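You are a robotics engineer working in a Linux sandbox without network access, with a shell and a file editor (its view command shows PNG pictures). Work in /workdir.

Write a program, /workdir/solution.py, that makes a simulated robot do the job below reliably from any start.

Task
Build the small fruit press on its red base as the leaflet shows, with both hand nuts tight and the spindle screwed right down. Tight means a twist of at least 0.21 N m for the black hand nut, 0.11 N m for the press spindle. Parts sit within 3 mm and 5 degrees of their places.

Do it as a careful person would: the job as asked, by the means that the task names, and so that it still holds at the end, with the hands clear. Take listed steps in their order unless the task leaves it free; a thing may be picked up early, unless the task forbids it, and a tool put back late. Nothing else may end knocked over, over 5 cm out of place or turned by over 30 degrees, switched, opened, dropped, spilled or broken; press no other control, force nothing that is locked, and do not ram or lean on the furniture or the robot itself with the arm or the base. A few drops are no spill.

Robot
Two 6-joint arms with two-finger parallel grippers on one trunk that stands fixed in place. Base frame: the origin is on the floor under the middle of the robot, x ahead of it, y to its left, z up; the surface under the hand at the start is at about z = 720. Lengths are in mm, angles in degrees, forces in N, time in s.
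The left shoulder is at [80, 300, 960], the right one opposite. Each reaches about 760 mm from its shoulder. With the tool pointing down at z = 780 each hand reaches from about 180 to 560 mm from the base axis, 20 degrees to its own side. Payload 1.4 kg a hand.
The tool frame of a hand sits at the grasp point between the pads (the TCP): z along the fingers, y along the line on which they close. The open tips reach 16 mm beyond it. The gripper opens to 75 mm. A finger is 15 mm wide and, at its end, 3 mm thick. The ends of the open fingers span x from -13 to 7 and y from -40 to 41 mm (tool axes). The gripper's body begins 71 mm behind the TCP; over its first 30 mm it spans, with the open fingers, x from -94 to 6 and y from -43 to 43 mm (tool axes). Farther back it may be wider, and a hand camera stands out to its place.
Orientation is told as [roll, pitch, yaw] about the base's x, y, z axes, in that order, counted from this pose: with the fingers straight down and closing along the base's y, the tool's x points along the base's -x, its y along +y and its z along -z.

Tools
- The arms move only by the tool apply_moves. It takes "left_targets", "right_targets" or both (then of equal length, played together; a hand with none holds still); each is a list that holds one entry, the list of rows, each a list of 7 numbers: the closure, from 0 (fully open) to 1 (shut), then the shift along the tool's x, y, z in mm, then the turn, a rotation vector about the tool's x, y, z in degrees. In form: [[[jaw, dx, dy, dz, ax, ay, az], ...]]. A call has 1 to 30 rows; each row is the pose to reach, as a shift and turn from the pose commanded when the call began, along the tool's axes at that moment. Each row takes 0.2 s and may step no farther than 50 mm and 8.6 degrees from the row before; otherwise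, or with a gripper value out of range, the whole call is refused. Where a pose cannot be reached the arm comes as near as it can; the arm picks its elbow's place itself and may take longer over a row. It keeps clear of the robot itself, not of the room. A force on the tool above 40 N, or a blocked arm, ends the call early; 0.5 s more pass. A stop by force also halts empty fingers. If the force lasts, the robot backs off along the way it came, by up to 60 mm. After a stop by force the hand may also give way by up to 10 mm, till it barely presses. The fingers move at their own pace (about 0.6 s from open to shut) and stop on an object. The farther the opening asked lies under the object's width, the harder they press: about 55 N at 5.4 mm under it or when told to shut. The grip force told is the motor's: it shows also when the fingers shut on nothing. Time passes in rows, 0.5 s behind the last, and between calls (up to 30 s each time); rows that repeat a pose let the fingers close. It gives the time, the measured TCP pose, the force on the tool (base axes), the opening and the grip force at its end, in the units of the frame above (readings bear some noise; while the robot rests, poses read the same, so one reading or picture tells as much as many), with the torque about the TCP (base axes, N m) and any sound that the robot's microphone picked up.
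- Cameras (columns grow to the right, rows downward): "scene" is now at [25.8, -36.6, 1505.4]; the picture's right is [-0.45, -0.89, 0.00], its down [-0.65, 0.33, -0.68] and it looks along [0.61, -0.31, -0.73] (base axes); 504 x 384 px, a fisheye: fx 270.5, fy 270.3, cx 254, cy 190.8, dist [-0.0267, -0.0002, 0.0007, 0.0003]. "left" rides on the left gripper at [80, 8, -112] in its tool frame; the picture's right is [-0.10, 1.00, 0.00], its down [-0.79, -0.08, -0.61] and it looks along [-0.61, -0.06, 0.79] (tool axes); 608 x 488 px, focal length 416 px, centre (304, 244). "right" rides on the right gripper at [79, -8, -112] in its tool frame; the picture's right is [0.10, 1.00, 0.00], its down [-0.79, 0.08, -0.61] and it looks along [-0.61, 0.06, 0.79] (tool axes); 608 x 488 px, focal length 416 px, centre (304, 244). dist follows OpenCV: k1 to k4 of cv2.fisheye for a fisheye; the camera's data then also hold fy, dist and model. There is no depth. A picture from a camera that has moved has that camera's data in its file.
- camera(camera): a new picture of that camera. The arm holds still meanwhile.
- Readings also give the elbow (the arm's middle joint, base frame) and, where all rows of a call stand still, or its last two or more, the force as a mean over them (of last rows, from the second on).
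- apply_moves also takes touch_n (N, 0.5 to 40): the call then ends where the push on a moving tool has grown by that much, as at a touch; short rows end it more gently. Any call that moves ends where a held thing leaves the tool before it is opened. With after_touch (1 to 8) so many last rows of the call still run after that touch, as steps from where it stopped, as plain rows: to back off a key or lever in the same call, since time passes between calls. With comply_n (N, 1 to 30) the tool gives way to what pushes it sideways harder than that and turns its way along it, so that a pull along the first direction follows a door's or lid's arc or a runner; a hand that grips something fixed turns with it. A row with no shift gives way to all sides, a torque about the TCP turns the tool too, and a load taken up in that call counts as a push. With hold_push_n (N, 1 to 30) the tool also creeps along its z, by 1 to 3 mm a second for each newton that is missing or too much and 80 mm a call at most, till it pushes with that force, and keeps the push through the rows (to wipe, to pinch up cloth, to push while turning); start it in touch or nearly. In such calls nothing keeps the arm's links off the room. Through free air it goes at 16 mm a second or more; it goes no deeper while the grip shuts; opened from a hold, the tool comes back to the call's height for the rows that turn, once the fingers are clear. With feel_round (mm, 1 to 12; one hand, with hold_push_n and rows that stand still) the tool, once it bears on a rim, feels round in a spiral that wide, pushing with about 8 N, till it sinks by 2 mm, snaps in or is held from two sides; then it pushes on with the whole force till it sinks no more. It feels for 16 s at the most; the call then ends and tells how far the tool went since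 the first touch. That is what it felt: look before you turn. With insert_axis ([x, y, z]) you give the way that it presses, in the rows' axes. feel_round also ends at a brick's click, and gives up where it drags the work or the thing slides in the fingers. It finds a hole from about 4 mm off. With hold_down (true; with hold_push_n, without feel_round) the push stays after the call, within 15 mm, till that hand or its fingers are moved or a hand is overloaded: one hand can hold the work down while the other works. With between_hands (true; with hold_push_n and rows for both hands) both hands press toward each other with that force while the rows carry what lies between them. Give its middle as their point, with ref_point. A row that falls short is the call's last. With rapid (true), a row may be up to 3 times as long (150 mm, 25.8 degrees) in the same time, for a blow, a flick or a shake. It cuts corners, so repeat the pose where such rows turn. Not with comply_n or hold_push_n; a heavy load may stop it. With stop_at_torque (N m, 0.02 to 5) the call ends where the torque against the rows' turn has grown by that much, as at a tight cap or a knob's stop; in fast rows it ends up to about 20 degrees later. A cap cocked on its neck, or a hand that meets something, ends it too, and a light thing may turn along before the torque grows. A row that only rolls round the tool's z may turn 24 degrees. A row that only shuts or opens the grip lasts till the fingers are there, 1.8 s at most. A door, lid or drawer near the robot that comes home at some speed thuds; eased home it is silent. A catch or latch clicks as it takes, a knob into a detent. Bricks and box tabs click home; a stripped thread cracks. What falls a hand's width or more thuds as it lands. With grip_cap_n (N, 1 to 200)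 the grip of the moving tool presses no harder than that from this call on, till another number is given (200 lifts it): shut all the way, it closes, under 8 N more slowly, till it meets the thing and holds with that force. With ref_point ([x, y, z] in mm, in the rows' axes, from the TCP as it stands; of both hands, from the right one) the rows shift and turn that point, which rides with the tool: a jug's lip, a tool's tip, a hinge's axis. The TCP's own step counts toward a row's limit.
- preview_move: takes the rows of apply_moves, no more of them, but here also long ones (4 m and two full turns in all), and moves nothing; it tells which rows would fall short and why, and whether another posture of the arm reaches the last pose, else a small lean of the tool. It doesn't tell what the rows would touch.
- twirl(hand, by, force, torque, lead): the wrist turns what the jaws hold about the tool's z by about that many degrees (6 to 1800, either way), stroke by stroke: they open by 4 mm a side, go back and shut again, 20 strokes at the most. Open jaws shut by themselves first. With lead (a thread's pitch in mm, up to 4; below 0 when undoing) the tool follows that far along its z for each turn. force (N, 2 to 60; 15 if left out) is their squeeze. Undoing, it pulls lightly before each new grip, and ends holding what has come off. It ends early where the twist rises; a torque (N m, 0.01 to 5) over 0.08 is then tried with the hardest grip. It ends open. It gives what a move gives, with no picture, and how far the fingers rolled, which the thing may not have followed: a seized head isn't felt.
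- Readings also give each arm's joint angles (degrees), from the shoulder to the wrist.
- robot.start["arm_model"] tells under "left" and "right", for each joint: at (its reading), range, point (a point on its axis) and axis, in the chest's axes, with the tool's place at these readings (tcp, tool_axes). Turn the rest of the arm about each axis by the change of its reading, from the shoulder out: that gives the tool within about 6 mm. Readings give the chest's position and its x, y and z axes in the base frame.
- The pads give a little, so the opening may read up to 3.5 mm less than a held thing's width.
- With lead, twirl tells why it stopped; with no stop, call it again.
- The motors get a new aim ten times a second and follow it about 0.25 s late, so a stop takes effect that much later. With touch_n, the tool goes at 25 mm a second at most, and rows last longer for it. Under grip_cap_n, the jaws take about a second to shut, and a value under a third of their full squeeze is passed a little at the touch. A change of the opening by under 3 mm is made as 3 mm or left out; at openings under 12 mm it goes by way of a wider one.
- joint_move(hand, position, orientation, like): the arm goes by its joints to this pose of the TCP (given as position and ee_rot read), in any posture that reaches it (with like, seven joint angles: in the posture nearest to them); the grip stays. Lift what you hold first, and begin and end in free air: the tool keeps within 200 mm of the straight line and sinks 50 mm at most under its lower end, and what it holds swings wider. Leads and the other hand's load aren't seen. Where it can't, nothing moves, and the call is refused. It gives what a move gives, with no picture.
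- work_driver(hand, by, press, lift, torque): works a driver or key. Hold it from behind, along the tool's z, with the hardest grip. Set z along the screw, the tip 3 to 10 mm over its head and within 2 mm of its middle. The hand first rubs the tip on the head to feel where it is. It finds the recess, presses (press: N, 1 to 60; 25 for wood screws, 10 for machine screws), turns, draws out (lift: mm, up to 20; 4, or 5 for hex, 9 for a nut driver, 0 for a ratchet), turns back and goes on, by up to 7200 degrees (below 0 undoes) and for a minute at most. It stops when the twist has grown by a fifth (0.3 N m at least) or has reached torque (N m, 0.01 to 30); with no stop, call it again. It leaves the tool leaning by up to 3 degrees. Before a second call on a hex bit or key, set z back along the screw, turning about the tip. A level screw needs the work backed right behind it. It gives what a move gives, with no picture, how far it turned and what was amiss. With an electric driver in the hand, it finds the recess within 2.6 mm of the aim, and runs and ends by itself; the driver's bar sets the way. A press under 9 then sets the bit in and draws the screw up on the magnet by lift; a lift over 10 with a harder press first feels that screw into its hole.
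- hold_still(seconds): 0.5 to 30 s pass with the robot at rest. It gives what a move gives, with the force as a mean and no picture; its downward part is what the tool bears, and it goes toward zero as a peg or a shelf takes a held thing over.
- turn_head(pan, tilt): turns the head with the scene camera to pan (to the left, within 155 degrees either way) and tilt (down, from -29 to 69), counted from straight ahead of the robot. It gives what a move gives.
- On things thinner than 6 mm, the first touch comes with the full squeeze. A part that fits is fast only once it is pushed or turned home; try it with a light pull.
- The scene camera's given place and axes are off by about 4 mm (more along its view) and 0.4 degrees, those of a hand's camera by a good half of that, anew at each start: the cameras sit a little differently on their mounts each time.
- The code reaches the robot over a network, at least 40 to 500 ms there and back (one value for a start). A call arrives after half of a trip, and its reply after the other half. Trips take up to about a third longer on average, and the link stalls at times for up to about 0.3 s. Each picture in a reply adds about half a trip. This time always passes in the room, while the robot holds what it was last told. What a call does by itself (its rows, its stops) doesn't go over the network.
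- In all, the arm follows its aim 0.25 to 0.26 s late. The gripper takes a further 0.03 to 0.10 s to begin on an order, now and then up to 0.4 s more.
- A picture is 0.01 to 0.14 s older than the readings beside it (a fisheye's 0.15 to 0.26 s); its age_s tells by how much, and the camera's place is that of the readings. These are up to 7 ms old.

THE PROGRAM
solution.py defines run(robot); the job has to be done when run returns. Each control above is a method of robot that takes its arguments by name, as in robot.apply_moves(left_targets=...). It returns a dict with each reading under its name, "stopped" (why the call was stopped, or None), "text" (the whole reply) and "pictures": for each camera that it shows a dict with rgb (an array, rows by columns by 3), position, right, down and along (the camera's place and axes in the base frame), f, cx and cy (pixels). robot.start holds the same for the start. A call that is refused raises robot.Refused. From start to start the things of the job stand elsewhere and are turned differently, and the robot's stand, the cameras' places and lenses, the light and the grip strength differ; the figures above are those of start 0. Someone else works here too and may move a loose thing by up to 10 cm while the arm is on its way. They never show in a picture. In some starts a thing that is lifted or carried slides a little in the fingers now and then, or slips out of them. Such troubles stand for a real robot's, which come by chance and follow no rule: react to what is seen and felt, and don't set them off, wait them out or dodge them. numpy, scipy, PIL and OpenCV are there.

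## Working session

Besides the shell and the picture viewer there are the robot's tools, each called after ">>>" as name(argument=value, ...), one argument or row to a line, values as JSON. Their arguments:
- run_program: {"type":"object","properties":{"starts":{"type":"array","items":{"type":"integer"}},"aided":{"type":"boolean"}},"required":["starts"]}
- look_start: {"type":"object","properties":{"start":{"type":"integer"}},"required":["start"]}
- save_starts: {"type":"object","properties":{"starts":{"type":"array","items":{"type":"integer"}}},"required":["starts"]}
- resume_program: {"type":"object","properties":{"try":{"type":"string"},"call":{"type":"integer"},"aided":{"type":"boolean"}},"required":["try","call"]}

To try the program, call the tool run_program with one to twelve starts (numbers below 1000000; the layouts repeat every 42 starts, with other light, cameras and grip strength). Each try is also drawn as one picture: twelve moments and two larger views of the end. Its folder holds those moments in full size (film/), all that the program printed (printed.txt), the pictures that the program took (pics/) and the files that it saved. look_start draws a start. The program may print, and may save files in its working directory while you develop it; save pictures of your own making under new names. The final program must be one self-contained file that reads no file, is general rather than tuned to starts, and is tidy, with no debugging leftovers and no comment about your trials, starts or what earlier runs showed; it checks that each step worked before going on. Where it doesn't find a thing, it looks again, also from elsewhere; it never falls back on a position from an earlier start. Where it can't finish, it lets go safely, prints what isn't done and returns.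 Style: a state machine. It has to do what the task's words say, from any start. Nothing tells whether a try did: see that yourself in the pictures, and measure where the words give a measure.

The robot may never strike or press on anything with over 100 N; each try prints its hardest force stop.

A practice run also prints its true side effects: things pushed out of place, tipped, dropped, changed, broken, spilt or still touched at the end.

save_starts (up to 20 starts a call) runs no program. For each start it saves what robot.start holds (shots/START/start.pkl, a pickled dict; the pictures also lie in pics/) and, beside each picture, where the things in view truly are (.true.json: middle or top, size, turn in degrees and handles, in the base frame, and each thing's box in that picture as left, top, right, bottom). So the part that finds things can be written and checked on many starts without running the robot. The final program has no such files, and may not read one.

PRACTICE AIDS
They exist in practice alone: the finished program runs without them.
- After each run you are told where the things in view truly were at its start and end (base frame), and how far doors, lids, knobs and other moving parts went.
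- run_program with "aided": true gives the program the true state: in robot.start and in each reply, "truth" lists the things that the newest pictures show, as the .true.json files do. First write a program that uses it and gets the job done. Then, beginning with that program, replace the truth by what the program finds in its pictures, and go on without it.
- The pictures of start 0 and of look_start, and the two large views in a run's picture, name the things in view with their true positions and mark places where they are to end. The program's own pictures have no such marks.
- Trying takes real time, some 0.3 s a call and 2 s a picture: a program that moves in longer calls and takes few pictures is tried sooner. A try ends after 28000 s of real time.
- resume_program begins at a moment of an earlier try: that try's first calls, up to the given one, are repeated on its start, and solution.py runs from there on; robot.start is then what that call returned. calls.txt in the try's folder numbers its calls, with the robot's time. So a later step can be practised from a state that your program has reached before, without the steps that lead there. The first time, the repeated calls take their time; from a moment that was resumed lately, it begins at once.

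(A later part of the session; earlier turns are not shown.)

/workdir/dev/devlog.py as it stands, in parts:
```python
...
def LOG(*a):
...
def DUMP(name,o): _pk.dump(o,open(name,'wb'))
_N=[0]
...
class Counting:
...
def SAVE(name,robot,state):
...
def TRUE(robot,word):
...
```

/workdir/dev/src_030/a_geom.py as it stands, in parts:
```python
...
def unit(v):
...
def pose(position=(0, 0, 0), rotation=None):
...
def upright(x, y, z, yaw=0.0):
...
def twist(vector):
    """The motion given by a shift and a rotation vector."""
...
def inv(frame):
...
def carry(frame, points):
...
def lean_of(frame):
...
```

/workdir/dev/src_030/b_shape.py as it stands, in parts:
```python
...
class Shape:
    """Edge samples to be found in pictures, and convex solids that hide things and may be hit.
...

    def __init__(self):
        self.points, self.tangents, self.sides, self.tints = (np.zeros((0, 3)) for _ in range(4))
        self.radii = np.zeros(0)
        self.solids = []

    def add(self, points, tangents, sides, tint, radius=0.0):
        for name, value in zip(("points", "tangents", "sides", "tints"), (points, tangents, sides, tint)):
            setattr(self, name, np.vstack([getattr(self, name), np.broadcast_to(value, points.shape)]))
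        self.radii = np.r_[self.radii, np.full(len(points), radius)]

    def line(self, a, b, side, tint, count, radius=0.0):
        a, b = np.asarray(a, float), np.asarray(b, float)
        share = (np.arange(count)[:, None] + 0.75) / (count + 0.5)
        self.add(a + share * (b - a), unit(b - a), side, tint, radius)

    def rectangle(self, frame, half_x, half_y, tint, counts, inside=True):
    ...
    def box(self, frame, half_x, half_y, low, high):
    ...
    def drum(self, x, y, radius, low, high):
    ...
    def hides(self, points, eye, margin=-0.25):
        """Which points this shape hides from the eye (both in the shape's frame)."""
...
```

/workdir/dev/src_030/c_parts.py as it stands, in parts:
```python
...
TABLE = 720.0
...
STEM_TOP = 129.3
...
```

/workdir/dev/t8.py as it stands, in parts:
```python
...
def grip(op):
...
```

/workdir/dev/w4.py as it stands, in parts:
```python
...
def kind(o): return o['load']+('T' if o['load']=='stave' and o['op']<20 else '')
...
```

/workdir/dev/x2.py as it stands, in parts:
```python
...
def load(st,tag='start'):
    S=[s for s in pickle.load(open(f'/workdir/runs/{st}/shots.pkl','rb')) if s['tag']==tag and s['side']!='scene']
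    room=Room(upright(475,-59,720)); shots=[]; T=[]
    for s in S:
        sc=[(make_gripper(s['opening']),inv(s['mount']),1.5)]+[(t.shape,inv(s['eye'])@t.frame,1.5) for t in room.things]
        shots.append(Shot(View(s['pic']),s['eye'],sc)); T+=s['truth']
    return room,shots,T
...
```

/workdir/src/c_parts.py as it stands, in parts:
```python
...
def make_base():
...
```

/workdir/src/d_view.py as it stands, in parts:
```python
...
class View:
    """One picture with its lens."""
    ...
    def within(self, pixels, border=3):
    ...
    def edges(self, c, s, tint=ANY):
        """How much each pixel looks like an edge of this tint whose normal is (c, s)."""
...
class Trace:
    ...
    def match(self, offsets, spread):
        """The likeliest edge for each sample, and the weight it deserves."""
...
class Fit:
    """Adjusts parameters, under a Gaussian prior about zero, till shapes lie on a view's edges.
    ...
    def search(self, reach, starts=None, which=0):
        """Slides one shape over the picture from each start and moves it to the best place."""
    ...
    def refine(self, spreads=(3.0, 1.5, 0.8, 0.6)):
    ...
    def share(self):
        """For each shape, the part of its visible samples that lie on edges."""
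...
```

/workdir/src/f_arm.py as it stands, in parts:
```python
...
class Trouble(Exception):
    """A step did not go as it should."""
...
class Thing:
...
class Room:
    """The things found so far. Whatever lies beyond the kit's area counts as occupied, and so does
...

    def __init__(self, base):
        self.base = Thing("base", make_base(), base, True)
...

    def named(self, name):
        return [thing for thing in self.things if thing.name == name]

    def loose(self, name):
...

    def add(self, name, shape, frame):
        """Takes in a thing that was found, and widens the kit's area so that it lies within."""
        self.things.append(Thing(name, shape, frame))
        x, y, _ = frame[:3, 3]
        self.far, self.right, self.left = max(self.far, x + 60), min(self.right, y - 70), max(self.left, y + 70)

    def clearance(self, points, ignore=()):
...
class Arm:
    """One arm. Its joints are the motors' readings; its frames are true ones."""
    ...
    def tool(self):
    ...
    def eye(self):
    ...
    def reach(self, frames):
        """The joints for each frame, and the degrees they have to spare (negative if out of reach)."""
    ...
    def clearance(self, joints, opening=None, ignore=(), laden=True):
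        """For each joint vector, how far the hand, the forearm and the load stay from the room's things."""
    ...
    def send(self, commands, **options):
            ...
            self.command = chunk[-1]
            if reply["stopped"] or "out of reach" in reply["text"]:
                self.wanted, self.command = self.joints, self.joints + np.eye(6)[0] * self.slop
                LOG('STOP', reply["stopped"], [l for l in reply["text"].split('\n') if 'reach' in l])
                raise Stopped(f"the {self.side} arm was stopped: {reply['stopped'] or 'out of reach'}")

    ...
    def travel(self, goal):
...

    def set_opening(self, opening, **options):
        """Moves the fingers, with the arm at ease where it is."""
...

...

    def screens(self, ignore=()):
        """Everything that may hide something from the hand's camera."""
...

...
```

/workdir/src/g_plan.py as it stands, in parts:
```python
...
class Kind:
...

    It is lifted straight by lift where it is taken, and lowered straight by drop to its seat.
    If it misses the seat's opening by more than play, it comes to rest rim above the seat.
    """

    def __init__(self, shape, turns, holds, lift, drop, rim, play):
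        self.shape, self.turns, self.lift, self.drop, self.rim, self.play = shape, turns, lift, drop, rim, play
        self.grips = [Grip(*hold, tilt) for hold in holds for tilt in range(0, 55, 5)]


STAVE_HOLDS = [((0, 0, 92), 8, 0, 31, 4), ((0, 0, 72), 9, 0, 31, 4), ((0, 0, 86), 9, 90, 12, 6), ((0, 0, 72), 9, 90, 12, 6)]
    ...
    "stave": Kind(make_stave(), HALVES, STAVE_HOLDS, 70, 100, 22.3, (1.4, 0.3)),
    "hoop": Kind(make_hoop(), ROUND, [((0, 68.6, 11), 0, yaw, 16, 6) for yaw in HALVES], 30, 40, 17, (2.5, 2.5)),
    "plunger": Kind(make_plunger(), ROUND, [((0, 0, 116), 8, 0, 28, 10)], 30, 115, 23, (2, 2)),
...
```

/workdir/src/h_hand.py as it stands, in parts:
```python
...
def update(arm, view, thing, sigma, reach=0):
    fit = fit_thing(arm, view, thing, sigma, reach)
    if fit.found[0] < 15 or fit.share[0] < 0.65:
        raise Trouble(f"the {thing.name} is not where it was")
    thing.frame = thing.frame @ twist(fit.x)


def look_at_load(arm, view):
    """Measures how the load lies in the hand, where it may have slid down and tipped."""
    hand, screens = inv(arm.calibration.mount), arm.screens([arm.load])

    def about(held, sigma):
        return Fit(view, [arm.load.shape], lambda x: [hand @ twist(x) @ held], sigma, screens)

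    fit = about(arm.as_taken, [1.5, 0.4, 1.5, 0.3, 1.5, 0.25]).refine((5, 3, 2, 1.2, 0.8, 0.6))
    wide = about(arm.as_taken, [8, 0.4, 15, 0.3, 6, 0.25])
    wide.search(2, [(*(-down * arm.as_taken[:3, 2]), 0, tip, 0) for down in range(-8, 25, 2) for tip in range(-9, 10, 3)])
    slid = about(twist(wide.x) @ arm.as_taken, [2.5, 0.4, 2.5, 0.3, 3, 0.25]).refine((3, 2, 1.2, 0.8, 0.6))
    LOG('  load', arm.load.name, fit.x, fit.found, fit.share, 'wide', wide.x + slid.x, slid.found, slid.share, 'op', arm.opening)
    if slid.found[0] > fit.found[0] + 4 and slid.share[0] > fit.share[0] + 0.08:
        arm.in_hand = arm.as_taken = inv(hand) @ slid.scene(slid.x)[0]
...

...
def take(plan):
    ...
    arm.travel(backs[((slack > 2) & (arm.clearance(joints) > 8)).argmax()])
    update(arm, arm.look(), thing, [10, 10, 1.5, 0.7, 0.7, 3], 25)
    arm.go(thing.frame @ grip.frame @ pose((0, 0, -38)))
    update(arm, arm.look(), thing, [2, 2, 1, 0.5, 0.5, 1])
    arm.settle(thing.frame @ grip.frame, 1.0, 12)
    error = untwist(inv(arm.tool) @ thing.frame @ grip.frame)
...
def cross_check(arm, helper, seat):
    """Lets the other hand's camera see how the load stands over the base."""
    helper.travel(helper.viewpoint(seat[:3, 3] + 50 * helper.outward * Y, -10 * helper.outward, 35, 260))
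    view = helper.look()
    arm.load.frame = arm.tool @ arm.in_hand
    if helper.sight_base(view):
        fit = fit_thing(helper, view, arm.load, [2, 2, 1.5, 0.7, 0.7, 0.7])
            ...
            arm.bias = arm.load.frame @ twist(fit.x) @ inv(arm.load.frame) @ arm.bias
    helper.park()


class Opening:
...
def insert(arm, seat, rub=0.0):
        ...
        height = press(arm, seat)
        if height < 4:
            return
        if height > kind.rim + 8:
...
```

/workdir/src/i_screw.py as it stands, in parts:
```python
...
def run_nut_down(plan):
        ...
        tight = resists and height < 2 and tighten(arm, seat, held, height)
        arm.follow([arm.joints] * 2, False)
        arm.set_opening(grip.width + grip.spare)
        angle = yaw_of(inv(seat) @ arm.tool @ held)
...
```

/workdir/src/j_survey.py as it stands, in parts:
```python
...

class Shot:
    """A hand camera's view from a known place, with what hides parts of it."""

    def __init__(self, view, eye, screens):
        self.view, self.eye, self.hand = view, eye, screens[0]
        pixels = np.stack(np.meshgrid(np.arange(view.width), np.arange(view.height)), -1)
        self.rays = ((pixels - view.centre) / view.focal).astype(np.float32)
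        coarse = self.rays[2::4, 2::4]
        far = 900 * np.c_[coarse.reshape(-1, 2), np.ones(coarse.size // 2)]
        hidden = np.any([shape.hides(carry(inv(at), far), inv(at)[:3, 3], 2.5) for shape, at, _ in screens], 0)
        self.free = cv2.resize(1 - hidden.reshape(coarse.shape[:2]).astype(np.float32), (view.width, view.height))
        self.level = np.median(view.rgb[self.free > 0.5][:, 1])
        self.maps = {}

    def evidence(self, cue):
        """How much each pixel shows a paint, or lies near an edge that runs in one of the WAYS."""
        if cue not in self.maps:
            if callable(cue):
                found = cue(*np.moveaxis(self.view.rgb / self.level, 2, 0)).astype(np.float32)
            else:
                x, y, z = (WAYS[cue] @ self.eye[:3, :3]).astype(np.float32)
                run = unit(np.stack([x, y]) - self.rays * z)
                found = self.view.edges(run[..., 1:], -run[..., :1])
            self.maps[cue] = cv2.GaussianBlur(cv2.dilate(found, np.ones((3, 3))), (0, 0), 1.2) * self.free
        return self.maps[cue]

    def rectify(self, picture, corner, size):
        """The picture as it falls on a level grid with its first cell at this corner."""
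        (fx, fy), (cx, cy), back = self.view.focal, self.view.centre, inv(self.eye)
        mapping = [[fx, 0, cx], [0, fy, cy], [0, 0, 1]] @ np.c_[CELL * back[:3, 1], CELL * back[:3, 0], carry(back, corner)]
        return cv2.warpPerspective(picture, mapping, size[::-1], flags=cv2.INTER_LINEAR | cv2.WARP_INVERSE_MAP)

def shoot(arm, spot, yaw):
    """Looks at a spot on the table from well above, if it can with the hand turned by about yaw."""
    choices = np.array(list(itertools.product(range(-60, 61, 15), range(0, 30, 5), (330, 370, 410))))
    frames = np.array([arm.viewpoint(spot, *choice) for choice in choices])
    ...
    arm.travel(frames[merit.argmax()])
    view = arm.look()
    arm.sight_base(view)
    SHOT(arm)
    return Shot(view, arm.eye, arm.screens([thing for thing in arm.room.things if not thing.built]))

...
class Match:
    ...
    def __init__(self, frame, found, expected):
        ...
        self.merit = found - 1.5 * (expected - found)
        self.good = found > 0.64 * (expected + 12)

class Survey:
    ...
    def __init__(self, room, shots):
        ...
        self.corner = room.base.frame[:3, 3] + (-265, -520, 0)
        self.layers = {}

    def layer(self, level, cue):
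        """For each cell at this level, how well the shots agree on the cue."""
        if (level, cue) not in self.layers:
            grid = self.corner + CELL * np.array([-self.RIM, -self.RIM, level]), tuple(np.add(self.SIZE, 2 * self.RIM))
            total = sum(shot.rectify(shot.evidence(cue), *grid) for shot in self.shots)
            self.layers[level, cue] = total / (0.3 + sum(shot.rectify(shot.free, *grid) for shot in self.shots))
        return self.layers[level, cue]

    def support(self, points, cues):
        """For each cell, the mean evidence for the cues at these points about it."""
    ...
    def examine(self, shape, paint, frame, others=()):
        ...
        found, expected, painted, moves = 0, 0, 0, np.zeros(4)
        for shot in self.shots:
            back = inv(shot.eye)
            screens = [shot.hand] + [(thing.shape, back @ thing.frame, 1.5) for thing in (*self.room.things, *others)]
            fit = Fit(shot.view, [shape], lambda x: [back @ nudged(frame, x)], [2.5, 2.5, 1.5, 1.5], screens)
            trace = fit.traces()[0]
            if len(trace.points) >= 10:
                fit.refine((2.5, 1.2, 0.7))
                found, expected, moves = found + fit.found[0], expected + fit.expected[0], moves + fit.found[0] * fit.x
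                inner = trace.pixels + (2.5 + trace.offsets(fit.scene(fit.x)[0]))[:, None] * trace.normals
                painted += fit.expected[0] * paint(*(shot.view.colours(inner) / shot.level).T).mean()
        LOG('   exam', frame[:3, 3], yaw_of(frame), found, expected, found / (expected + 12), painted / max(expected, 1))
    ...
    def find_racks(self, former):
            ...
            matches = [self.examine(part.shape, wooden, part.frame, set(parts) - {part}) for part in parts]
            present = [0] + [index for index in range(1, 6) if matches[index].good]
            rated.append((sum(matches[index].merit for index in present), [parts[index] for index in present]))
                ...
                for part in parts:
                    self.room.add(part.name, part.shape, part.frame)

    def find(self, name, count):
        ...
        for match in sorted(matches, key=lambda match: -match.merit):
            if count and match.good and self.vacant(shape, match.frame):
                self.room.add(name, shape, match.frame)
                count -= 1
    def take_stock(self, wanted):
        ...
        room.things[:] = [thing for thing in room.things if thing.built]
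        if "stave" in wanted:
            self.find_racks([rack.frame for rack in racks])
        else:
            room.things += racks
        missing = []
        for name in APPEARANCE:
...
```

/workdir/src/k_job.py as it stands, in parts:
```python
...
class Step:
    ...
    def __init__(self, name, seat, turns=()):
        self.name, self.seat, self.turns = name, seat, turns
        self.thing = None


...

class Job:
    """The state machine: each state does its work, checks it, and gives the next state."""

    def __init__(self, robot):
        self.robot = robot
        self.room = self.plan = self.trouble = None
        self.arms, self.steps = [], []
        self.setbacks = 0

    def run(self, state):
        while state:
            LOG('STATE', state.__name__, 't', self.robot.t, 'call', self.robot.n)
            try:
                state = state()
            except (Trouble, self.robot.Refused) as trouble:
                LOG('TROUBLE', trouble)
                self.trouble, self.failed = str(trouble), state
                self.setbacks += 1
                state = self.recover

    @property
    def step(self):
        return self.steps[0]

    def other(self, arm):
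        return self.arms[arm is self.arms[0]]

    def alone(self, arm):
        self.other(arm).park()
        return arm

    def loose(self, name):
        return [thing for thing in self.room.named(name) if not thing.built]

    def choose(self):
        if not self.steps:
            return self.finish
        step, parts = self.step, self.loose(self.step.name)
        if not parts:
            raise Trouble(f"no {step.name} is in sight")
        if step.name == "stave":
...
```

```bash
cd /workdir; python3 - <<'E'
def sub(f,a,b):
    s=open(f).read(); assert s.count(a)==1,(f,a,s.count(a)); open(f,'w').write(s.replace(a,b))
def cut(f,a,b,new):
    s=open(f).read(); i=s.index(a); j=s.index(b,i) if b else len(s); open(f,'w').write(s[:i]+new+s[j:])
F='src/f_arm.py'
cut(F,'    def __init__(self, base):','    def named','''    def __init__(self):
        body = Shape()
        body.box(np.eye(4), 122, 400, TABLE, 930)
        for y in (300, -300):
            body.drum(65, y, 65, 930, 1000)
        self.things, self.base = [Thing("robot", body, np.eye(4), True)], None
        self.far = self.right = self.left = 0.0
        self.clutter = 140.0

    def set_base(self, frame):
        self.base = Thing("base", make_base(), frame, True)
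        self.things.insert(0, self.base)
        self.far, self.right, self.left = frame[0, 3] + 245, frame[1, 3] - 420, frame[1, 3] + 420

''')
sub(F,'''            if reply["stopped"] or "out of reach" in reply["text"]:''','''            emptied = self.load and self.opening < 5
            if reply["stopped"] or emptied or "out of reach" in reply["text"]:''')
sub(F,'''{reply['stopped'] or 'out of reach'}")''','''{reply['stopped'] or ('emptied' if emptied else 'out of reach')}")''')
sub(F,'''    def set_opening(''','''    def relax(self):
        self.follow([self.joints] * 2, False)

    def set_opening(''')
J='src/j_survey.py'
cut(J,'class Shot:','    def rectify','''class Shot:
    """A hand camera's view from a known place; hand is the screen that the gripper makes in it."""

    def __init__(self, view, eye, hand):
        self.view, self.eye, self.hand = view, eye, hand
        pixels = np.stack(np.meshgrid(np.arange(view.width), np.arange(view.height)), -1)
        self.rays = ((pixels - view.centre) / view.focal).astype(np.float32)
        self.free = self.past_hand = self.past(*hand[:2])
        self.level = np.median(view.rgb[self.free > 0.5][:, 1])
        self.maps = {}

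    def past(self, shape, frame):
        """The pixels that a shape at this frame, in the camera's, leaves free."""
        coarse = self.rays[2::4, 2::4]
        far = 900 * np.c_[coarse.reshape(-1, 2), np.ones(coarse.size // 2)]
        hidden = shape.hides(carry(inv(frame), far), inv(frame)[:3, 3], 2.5).reshape(coarse.shape[:2])
        return cv2.resize(1 - hidden.astype(np.float32), (self.view.width, self.view.height))

    def evidence(self, cue):
        """How much each free pixel shows a paint, or lies near an edge that runs in one of the WAYS."""
        if cue not in self.maps:
            if callable(cue):
                found = cue(*np.moveaxis(self.view.rgb / self.level, 2, 0)).astype(np.float32)
            else:
                x, y, z = (WAYS[cue] @ self.eye[:3, :3]).astype(np.float32)
                run = unit(np.stack([x, y]) - self.rays * z)
                found = self.view.edges(run[..., 1:], -run[..., :1])
            self.maps[cue] = np.uint8(255 * cv2.GaussianBlur(cv2.dilate(found, np.ones((3, 3))), (0, 0), 1.2))
        return self.maps[cue] * (self.free / 255)

''')
sub(J,"arm.screens([thing for thing in arm.room.things if not thing.built]))","arm.screens()[0])")
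sub(J,'''        self.layers = {}

    def layer''','''        self.layers = {}

    def mask(self, thing):
        for shot in self.shots:
            shot.free = shot.free * shot.past(thing.shape, inv(shot.eye) @ thing.frame)

    def add(self, thing):
        self.room.add(thing)
        self.mask(thing)

    def layer''')
sub(J,"self.room.add(part.name, part.shape, part.frame)","self.add(part)")
sub(J,"self.room.add(name, shape, match.frame)","self.add(Thing(name, shape, match.frame))")
sub(F,'''    def add(self, name, shape, frame):
        """Takes in a thing that was found, and widens the kit's area so that it lies within."""
        self.things.append(Thing(name, shape, frame))
        x, y, _ = frame[:3, 3]''','''    def add(self, thing):
        """Takes in a thing that was found, and widens the kit's area so that it lies within."""
        self.things.append(thing)
        x, y, _ = thing.frame[:3, 3]''')
sub(J,'''        if "stave" in wanted:
            self.find_racks([rack.frame for rack in racks])
        else:
            room.things += racks
''','''        for shot in self.shots:
            shot.free = shot.past_hand
        for thing in room.things:
            self.mask(thing)
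        if "stave" in wanted:
            self.find_racks([rack.frame for rack in racks])
        else:
            for rack in racks:
                self.add(rack)
''')
sub(J,"self.good = found > 0.64 * (expected + 12)","self.share = found / (expected + 12)")
sub(J,"if matches[index].good]","if matches[index].share > 0.64]")
sub(J,"if count and match.good and","if count and match.share > (0.76 if name == \"stave\" else 0.64) and")
G='src/g_plan.py'
sub(G,'''rim above the seat.
    """

    def __init__(self, shape, turns, holds, lift, drop, rim, play):
        self.shape, self.turns, self.lift, self.drop, self.rim, self.play = shape, turns, lift, drop, rim, play
''','''rim above the seat.
    In the fingers it may sag sideways by about sag degrees.
    """

    def __init__(self, shape, turns, holds, lift, drop, rim, play, sag=0.3):
        self.shape, self.turns, self.lift, self.drop, self.rim, self.play = shape, turns, lift, drop, rim, play
        self.sag = sag
''')
sub(G,"((0, 68.6, 11), 0, yaw, 16, 6) for yaw in HALVES], 30, 40, 17, (2.5, 2.5))","((0, 68.6, 5), 0, yaw, 16, 6) for yaw in HALVES], 30, 40, 17, (2, 2), 3)")
H='src/h_hand.py'
cut(H,'def look_at_load','    LOG(\'  load\'','''def look_at_load(arm, view):
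    """Measures how the load lies in the hand, where it may have slid down and tipped."""
    hand, screens, sag = inv(arm.calibration.mount), arm.screens([arm.load]), KINDS[arm.load.name].sag

    def about(held, sigma):
        return Fit(view, [arm.load.shape], lambda x: [hand @ twist(x) @ held], sigma, screens)

    fit = about(arm.as_taken, [1.5, 0.4, 1.5, sag, 1.5, 0.25]).refine((5, 3, 2, 1.2, 0.8, 0.6))
    wide = about(arm.as_taken, [8, 0.4, 15, sag, 6, 0.25])
    wide.search(2, [(*(-down * arm.as_taken[:3, 2]), roll, tip, 0) for down in range(-8, 25, 2) for tip in range(-9, 10, 3)
                    for roll in range(-2 * int(sag), 2 * int(sag) + 1, 2)])
    slid = about(twist(wide.x) @ arm.as_taken, [2.5, 0.4, 2.5, sag, 3, 0.25]).refine((3, 2, 1.2, 0.8, 0.6))
''')
sub(H,"fit.share[0] < 0.65:\n        raise Trouble(f\"the {thing.name} is not where","fit.share[0] < 0.68:\n        raise Trouble(f\"the {thing.name} is not where")
sub(H,'''    update(arm, arm.look(), thing, [10, 10, 1.5, 0.7, 0.7, 3], 25)
    arm.go(thing.frame @ grip.frame @ pose((0, 0, -38)))
    update(arm, arm.look(), thing, [2, 2, 1, 0.5, 0.5, 1])
''','''    update(arm, arm.look(), thing, [10, 10, 2, 0.7, 0.7, 3], 25)
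    arm.go(thing.frame @ grip.frame @ pose((0, 0, -38)))
    update(arm, arm.look(), thing, [2.5, 2.5, 2, 0.5, 0.5, 1], 6)
''')
sub(H,"    arm.follow([arm.joints] * 2, False)\n","    arm.relax()\n")
sub('src/i_screw.py',"        arm.follow([arm.joints] * 2, False)\n","        arm.relax()\n")
sub(H,"        if height < 4:\n","        if height < max(4, kind.rim - 8) and height < 10:\n")
sub(H,"        if height < max(4, kind.rim - 8) and height < 10:\n","        if height < min(kind.rim - 6, 10):\n")
K='src/k_job.py'
cut(K,'class Job:',None,'''class Job:
    """The state machine: each state does its work, checks it, and gives the next state."""

    def __init__(self, robot):
        self.robot, self.room = robot, Room()
        self.arms = [Arm(robot, side, self.room) for side in ("left", "right")]
        self.steps, self.shots, self.troubles = [], [], []
        self.plan = self.failed = None

    def run(self, state):
        while state:
            LOG('STATE', state.__name__, 't', self.robot.t, 'call', self.robot.n)
            try:
                state = state()
            except (Trouble, self.robot.Refused) as trouble:
                LOG('TROUBLE', trouble)
                self.troubles.append(str(trouble))
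                self.failed = self.failed if state == self.recover else state
                state = self.recover if len(self.troubles) < 16 else self.give_up

    @property
    def step(self):
        return self.steps[0]

    def other(self, arm):
        return self.arms[arm is self.arms[0]]

    def alone(self, arm):
        self.other(arm).park()
        return arm

    def find_base(self):
        for arm in self.arms:
            arm.park()
        for pan, tilt in ((-5, 58), (10, 54), (-20, 54), (0, 46)):
            self.robot.turn_head(pan=pan, tilt=tilt)
            base = find_base(View(self.robot.camera(camera="scene")["pictures"]["scene"]))
            if base is not None:
                self.room.set_base(base)
                self.steps = leaflet(base)
                return self.calibrate
        self.troubles.append("the red base is not in sight")
        return self.give_up

    def calibrate(self):
        """First from above, then, once the parts' places are known, also from low down."""
        for arm in self.arms:
            self.alone(arm).calibrate(4 if self.room.clutter else 14)
        SAVE('cal', self.robot, self)
        return self.survey if self.room.clutter else self.choose

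    def survey(self):
        """Looks over the table, again from other sides while a part is missing."""
        shots, step = [], self.step
        for yaw in (0, 40, -40):
            for arm in self.arms:
                self.alone(arm).set_opening(75)
                shots = shots[-12:] + [shoot(arm, carry(self.room.base.frame, (*spot, 0)), yaw) for spot in SURVEY_SPOTS[arm.side]]
            missing = Survey(self.room, shots).take_stock([step.name for step in self.steps])
            STOCK(self, missing)
            if not missing:
                break
        if not self.room.loose(step.name):
            self.troubles.append(f"no {step.name} is in sight")
            return self.give_up
        first, self.room.clutter = self.room.clutter, 0.0
        return self.calibrate if first else self.choose

    def choose(self):
        if not self.steps:
            return self.finish
        step, parts = self.step, self.room.loose(self.step.name)
        if not parts:
            return self.survey
        if step.name == "stave":
            pockets = [step.seat for step in self.steps if step.name == "stave"]
            self.plan = plan_staves(self.arms, parts, pockets[:len(parts)])[0]
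        elif step.turns:
            self.plan = plan_move(self.arms, parts[0], lambda arm: rate_places(arm, parts[0], spun(step.seat, step.turns)))
        else:
            self.plan = best_of(plan_move(self.arms, part, lambda arm: rate_turns(arm, part, step.seat)) for part in parts)
        p = self.plan
        LOG('MOVE', p.thing.name, p.arm.side, p.merit, p.grip.width, p.grip.tilt, p.thing.frame[:3, 3], p.seat[:3, 3], p.sweep)
        if self.plan.merit < -40:
            raise Trouble(f"the {step.name} is out of reach")
        return self.fetch

    def fetch(self):
        self.alone(self.plan.arm)
        take(self.plan)
        return self.bring

    def bring(self):
        plan, name = self.plan, self.step.name
        self.step.tries += 1
        view = hover(plan.arm, plan.seat, KINDS[name].rim + 7)
        if name == "cap":
            plunger = self.room.named("plunger")[0]
            fit = fit_thing(plan.arm, view, plunger, [2, 2, 1, 0.3, 0.3, 0.01])
            if fit.share[0] > 0.6:
                plunger.frame = plunger.frame @ twist(fit.x)
                plan.seat = pose(carry(plunger.frame, STEM_TOP * Z), plan.seat[:3, :3])
        elif name == "crossbar":
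            cross_check(plan.arm, self.other(plan.arm), plan.seat)
        return self.fit

    def fit(self):
        plan, name = self.plan, self.step.name
        if name in THREAD_START:
            start_thread(plan.arm, plan.seat, plan.sweep)
        elif name == "stave":
            insert_stave(plan.arm, plan.seat)
        else:
            insert(plan.arm, plan.seat, 3.0 * (name == "crossbar"))
        return self.let_go

    def let_go(self):
        self.step.thing = self.plan.thing
        release(self.plan.arm, self.plan.grip)
        return self.after_placing()

    def after_placing(self):
        return {"nut": self.screw_nut, "spindle": self.screw_spindle}.get(self.step.name, self.check)

    def check(self):
        """Looks if the part sits right down on its seat. If it stands too high, it is set in anew."""
        plan, thing = self.plan, self.step.thing
        for yaw in (None, 0, 35, -35):
            if yaw is not None:
                plan.arm.travel(plan.arm.lookout(carry(plan.seat, thing.shape.points.mean(0)), yaw, 25, 260))
            view = plan.arm.look()
            plan.arm.sight_base(view)
            thing.frame = plan.seat
            fit = fit_thing(plan.arm, view, thing, [2, 2, 6, 2, 2, 2], 0 if yaw is None else 25)
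            LOG('CHECK', thing.name, fit.x, fit.found, fit.share)
            if fit.found[0] >= 20 and fit.share[0] > 0.7:
                if np.abs(fit.x[:3]).max() < 3.5 and np.abs(fit.x[3:]).max() < 4:
                    return self.tick_off
                if yaw is not None:
                    thing.frame, plan.turn, self.step.thing = plan.seat @ twist(fit.x), 0, None
                    self.troubles.append(f"the {thing.name} does not sit right")
                    return self.fetch if self.step.tries < 5 else self.give_up
        self.step.thing = None
        raise Trouble(f"the {thing.name} is not in its place")

    def screw_nut(self):
        self.plan = plan_strokes(self.arms, self.step.thing, self.step.seat)
        LOG('SCREW', self.plan.arm.side, self.plan.grip.tilt, self.plan.sweep)
        self.alone(self.plan.arm)
        run_nut_down(self.plan)
        return self.tick_off

    def screw_spindle(self):
        SAVE('crank', self.robot, self)
        crank = Crank(self.arms, self.step.thing, self.step.seat)
        self.alone(crank.arm).set_opening(0)
        crank.gauge()
        for _ in range(3):
            tight = crank.turn()
            crank.gauge()
            if tight and crank.height < 1.5:
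                return self.tick_off
        raise Trouble("the spindle does not get tight")

    def tick_off(self):
        self.steps.pop(0).thing.built = True
        SAVE(f's{len(self.steps)}', self.robot, self)
        return self.choose

    def recover(self):
        """Frees the hands and picks the work up again where the state of things allows."""
        if not self.plan:
            return self.failed
        arm = self.plan.arm
        if arm.load and not grips(arm, self.plan.grip):
            arm.load = None
        arm.relax()
        if arm.load:
            clear = KINDS[arm.load.name].rim + 8
            if self.failed == self.fit and creep(arm, self.plan.seat, 4 * Z, 1.5 * Z, clear)[2] < clear - 4:
                return self.let_go
            if self.step.tries % 3:
                return self.bring
            put_back(arm, self.plan.grip)
        for arm in self.arms:
            if arm.clearance(arm.joints)[0] < 15:
                arm.set_opening(max(arm.opening, self.plan.grip.width) + self.plan.grip.spare)
                arm.back_off()
        if not self.steps:
            return self.finish
        return self.after_placing() if self.step.thing else self.survey

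    def give_up(self):
        """Puts back what is held, clears the hands away and tells what is left undone."""
        for arm in self.arms:
            for action in (lambda: arm.load and put_back(arm, self.plan.grip), arm.park):
                try:
                    action()
                except (Trouble, self.robot.Refused) as trouble:
                    self.troubles.append(str(trouble))
        print("Not done:", ", ".join(step.name for step in self.steps) or "the whole press")
        print("Last troubles:", "; ".join(self.troubles[-3:]))

    def finish(self):
        for arm in self.arms:
            arm.park()
        print("The press is built.")


''')
sub(K,"        self.thing = None\n","        self.thing, self.tries = None, 0\n")
sub(K,"self.steps, self.shots, self.troubles = [], [], []","self.steps, self.troubles = [], []")
s=open(H).read()+'''def put_back(arm, grip):
    """Returns the load to where it was taken from."""
    origin = arm.load.frame
    hover(arm, origin, KINDS[arm.load.name].rim + 7)
    insert(arm, origin)
    release(arm, grip)


'''
open(H,'w').write(s)
sub(F,'''    def screens(''','''    def lookout(self, point, yaw, tilt, distance):
        """Of the viewpoints that are well in reach and clear, the nearest to the one asked."""
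        choices = np.array(list(itertools.product(range(-60, 61, 15), range(0, 45, 5), distance + np.array([-60, -20, 20]))))
        frames = np.array([self.viewpoint(point, *choice) for choice in choices])
        joints, slack = self.reach(frames)
        merit = 3 * np.minimum(slack, 8) + np.minimum(self.clearance(joints), 35)
        return frames[(merit - np.abs(choices - (yaw, tilt, distance)) @ (0.1, 0.2, 0.04)).argmax()]

    def screens(''')
cut(J,'    choices = np.array(list(','    view = arm.look()','    arm.travel(arm.lookout(spot, yaw, 5, 390))\n')
sub(H,"helper.travel(helper.viewpoint(seat[:3, 3] + 50 * helper.outward * Y, -10 * helper.outward, 35, 260))","arm.load.frame, origin = arm.tool @ arm.in_hand, arm.load.frame\n    helper.travel(helper.lookout(seat[:3, 3] + 50 * helper.outward * Y, -10 * helper.outward, 35, 280))")
sub(H,"    arm.load.frame = arm.tool @ arm.in_hand\n    if helper.sight","    if helper.sight")
sub(H,"    helper.park()\n","    helper.park()\n    arm.load.frame = origin\n")
E
cat > dev/j1.py <<'E'
KIND={'oak stave':'stave','iron hoop':'hoop','wooden plunger':'plunger','brass thrust cap':'cap','black hand nut':'nut','red crossbar':'crossbar','press spindle':'spindle'}
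MID={'stave':50,'hoop':10,'plunger':69.5,'cap':7,'crossbar':9,'nut':10,'spindle':37}
def brief(T): return [(KIND.get(t['name'],t['name']),*map(int,t['centre']),int(t['yaw']),t['tilt']) for t in T]
_look=Arm.look; SHOTS=[]; LOOKS=[]
def off(room): return np.r_[(475,-58)-room.base.frame[:2,3],0]
def look(self):
    v=_look(self); r=self.robot
    LOOKS.append(dict(n=r.n,side=self.side,tool=self.tool,mount=self.calibration.mount,opening=self.opening,load=self.load and self.load.name,as_taken=self.load and self.as_taken,truth=r.last.get('truth',[]),things=[(t.name,t.frame,t.built,t is self.load) for t in self.room.things],f=_N[0]+1,joints=self.joints))
    if len(LOOKS)%10==0: DUMP('looks.pkl',LOOKS)
    if self.load:
        c=carry(self.tool@self.in_hand,Z*MID[self.load.name])+off(self.room); T=[t for t in r.last.get('truth',[]) if KIND.get(t['name'])==self.load.name]
        if T: t=min(T,key=lambda t:np.linalg.norm(t['centre']-c)); LOG('  HELD',t['centre']-c,t['tilt'],'est',lean_of(self.tool@self.in_hand),'op',self.opening)
    return v
Arm.look=look
def SHOT(a):
    SHOTS.append(dict(tag=_ST[0],side=a.side,pic=a.robot.last['pictures'][a.side],eye=a.eye,mount=a.calibration.mount,opening=a.opening,truth=a.robot.last.get('truth',[]),things=[(t.name,t.frame,t.built) for t in a.room.things]))
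_ST=[0]
def STOCK(job,missing):
    DUMP('shots.pkl',SHOTS); T=[t for s in SHOTS if s['tag']==_ST[0] for t in s['truth']]; _ST[0]+=1; E=[]
    for t in job.room.things:
        if t.name in MID and not t.built:
            D=[q['centre']-carry(t.frame,MID[t.name]*Z)-off(job.room) for q in T if KIND.get(q['name'])==t.name]; E.append((t.name[:3],*map(int,t.frame[:3,3]),int(min(np.linalg.norm(D,axis=1))) if D else -1))
    LOG('STOCK missing',missing,E)
    if missing: LOG('  TRUE',sorted(set(brief([t for t in T if KIND.get(t['name']) in missing]))))
def run(robot):
    job=Job(Counting(robot)); job.run(job.find_base); DUMP('looks.pkl',LOOKS); print('left',len(job.steps),'troubles',len(job.troubles)); LOG('END',len(job.steps),job.troubles)
E
python3 - <<'E'
s=open('/workdir/dev/devlog.py').read(); s=s[:s.index('FR=[]')]; open('/workdir/dev/devlog.py','w').write(s)
s=open('/workdir/dev/x2.py').read()
s=s.replace("room=Room(upright(475,-59,720));","room=Room(); room.set_base(upright(475,-59,720));").replace("Shot(View(s['pic']),s['eye'],sc)","Shot(View(s['pic']),s['eye'],sc[0])"); open('/workdir/dev/x2.py','w').write(s)
E
./mk.sh dev/devlog.py dev/j1.py; cd dev; python3 x2.py 5,8,12,14 | cut -c1-100; sed -n '/^class Crank/,$p' ../src/i_screw.py | head -5
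```

```text
5 9 ['stave'] [1, 2, 2, 2, 1, 2, 2, 2, 2, 2, 3, 2, 1, 2, -1, 2] (array([468.54, -53.81, 720.  ]), np
8 9 ['stave'] [2, 2, 2, 2, 2, 1, 1, 1, 1, 2, 4, 3, 1, 2, -1, 2] (array([477.01, -54.11, 720.  ]), np
12 12 ['plunger', 'stave'] [1, 1, 1, 1, 1, 1, 1, 1, 1, 2, 3, 2, 2, -1, 2] (array([469.71, -54.02, 72
14 14 ['spindle', 'stave'] [1, 1, 2, 1, 1, 1, 1, 1, 0, 2, 4, 3, 1, 1, 1] (array([479.98, -55.43, 720
class Crank:
    """Drives the spindle's handle round with the closed fingertips of the arm that is best placed for it."""

    RADIUS = 29.0
    TIP = np.array([-1.0, 0, 13])
```

```bash
cd /workdir; ls; wc -l src/*.py; cat mk.sh; cat dev/j1.py; cat dev/devlog.py
```

```text
__pycache__
dev
mk.sh
pics
runs
shots
solution.py
src
start0
   81 src/a_geom.py
  105 src/b_shape.py
  176 src/c_parts.py
  200 src/d_view.py
  166 src/e_chain.py
  369 src/f_arm.py
  149 src/g_plan.py
  234 src/h_hand.py
  194 src/i_screw.py
  233 src/j_survey.py
  233 src/k_job.py
 2140 total
#!/bin/bash
# mk.sh extra-files... : builds solution.py from src/*.py and dev extras
cd /workdir; cat src/*.py "$@" > solution.py; python3 -m pyflakes solution.py 2>/dev/null | head; python3 -m py_compile solution.py
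KIND={'oak stave':'stave','iron hoop':'hoop','wooden plunger':'plunger','brass thrust cap':'cap','black hand nut':'nut','red crossbar':'crossbar','press spindle':'spindle'}
MID={'stave':50,'hoop':10,'plunger':69.5,'cap':7,'crossbar':9,'nut':10,'spindle':37}
def brief(T): return [(KIND.get(t['name'],t['name']),*map(int,t['centre']),int(t['yaw']),t['tilt']) for t in T]
_look=Arm.look; SHOTS=[]; LOOKS=[]
def off(room): return np.r_[(475,-58)-room.base.frame[:2,3],0]
def look(self):
    v=_look(self); r=self.robot
    LOOKS.append(dict(n=r.n,side=self.side,tool=self.tool,mount=self.calibration.mount,opening=self.opening,load=self.load and self.load.name,as_taken=self.load and self.as_taken,truth=r.last.get('truth',[]),things=[(t.name,t.frame,t.built,t is self.load) for t in self.room.things],f=_N[0]+1,joints=self.joints))
    if len(LOOKS)%10==0: DUMP('looks.pkl',LOOKS)
    if self.load:
        c=carry(self.tool@self.in_hand,Z*MID[self.load.name])+off(self.room); T=[t for t in r.last.get('truth',[]) if KIND.get(t['name'])==self.load.name]
        if T: t=min(T,key=lambda t:np.linalg.norm(t['centre']-c)); LOG('  HELD',t['centre']-c,t['tilt'],'est',lean_of(self.tool@self.in_hand),'op',self.opening)
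    return v
Arm.look=look
def SHOT(a):
    SHOTS.append(dict(tag=_ST[0],side=a.side,pic=a.robot.last['pictures'][a.side],eye=a.eye,mount=a.calibration.mount,opening=a.opening,truth=a.robot.last.get('truth',[]),things=[(t.name,t.frame,t.built) for t in a.room.things]))
_ST=[0]
def STOCK(job,missing):
    DUMP('shots.pkl',SHOTS); T=[t for s in SHOTS if s['tag']==_ST[0] for t in s['truth']]; _ST[0]+=1; E=[]
    for t in job.room.things:
        if t.name in MID and not t.built:
            D=[q['centre']-carry(t.frame,MID[t.name]*Z)-off(job.room) for q in T if KIND.get(q['name'])==t.name]; E.append((t.name[:3],*map(int,t.frame[:3,3]),int(min(np.linalg.norm(D,axis=1))) if D else -1))
    LOG('STOCK missing',missing,E)
    if missing: LOG('  TRUE',sorted(set(brief([t for t in T if KIND.get(t['name']) in missing]))))
def run(robot):
    job=Job(Counting(robot)); job.run(job.find_base); DUMP('looks.pkl',LOOKS); print('left',len(job.steps),'troubles',len(job.troubles)); LOG('END',len(job.steps),job.troubles)
import pickle as _pk, time as _tm
np.set_printoptions(precision=2,suppress=True,linewidth=220)
_T0=_tm.time()
def LOG(*a):
    with open('log.txt','a') as f: print('%.0f'%(_tm.time()-_T0),*[round(float(x),2) if isinstance(x,(float,np.floating)) else x for x in a],file=f)
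def DUMP(name,o): _pk.dump(o,open(name,'wb'))
_N=[0]
def SHOW(name,view,fit,sc=2):
    im=cv2.resize((255*(view.rgb[...,::-1]/255).clip(0,1)**0.7).astype('u1'),None,fx=sc,fy=sc,interpolation=cv2.INTER_CUBIC); P=[]
    for t in fit.traces():
        t.scan(3); pl,w=t.match(np.zeros(len(t.points)),0.7); P+=list(t.pixels)
        for p,ww in zip(t.pixels,w): cv2.circle(im,tuple(np.round(((p+0.5)*sc-0.5)*8).astype(int)),10,(0,255,0) if ww>0.3 else (255,0,255),-1,cv2.LINE_AA,3)
    if view.bend is None: im=im[::-1,::-1]
    _N[0]+=1; cv2.imwrite('f%03d_%s.jpg'%(_N[0],name),im,[cv2.IMWRITE_JPEG_QUALITY,85])
    with open('log.txt','a') as f: print('      -> f%03d'%_N[0],file=f)
import io as _io, base64 as _b64
class Counting:
    def __init__(s,r,n=0): s.r=r; s.n=n; s.start=r.start; s.Refused=r.Refused; s.truth=[]; s.t=0
    def __getattr__(s,k):
        v=getattr(s.r,k)
        def f(**kw):
            s.n+=1; out=v(**kw); s.last=out; s.t=out.get('t',s.t)
            if out.get('truth'): s.truth=out['truth']
            for l in out['text'].split('\n'):
                if l.strip() and not l.startswith(('left_','right_','chest','head','t:','left joints allow','right joints allow')) and k!='camera' and 'truth' not in l[:8]: LOG('  TEXT',s.n,l[:200])
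            return out
        return f
def SAVE(name,robot,state):
    G=globals()
    class P(_pk.Pickler):
        def persistent_id(s,o):
            if o is robot: return 'robot'
            if isinstance(o,type) and G.get(o.__name__) is o and o.__module__==Thing.__module__: return 'c:'+o.__name__
            for k,v in KINDS.items():
                if o is v.shape: return 's:'+k
    with open(name+'.pkl','wb') as f: _pk.dump(robot.n,f); P(f).dump(state)
    LOG('CHECKPOINT',name,'call',robot.n,'t',robot.t)
def LOAD(path,robot):
    G=globals()
    class U(_pk.Unpickler):
        def persistent_load(s,k): return robot if k=='robot' else G[k[2:]] if k[0]=='c' else KINDS[k[2:]].shape
    with open(path,'rb') as f: robot.n=_pk.load(f); return U(f).load()
def TRUE(robot,word):
    LOG('  TRUTH',[(t['name'][-6:],t['centre'],t['foot_top_z'],t['yaw'],t['tilt']) for t in robot.truth if word in t['name']])
```

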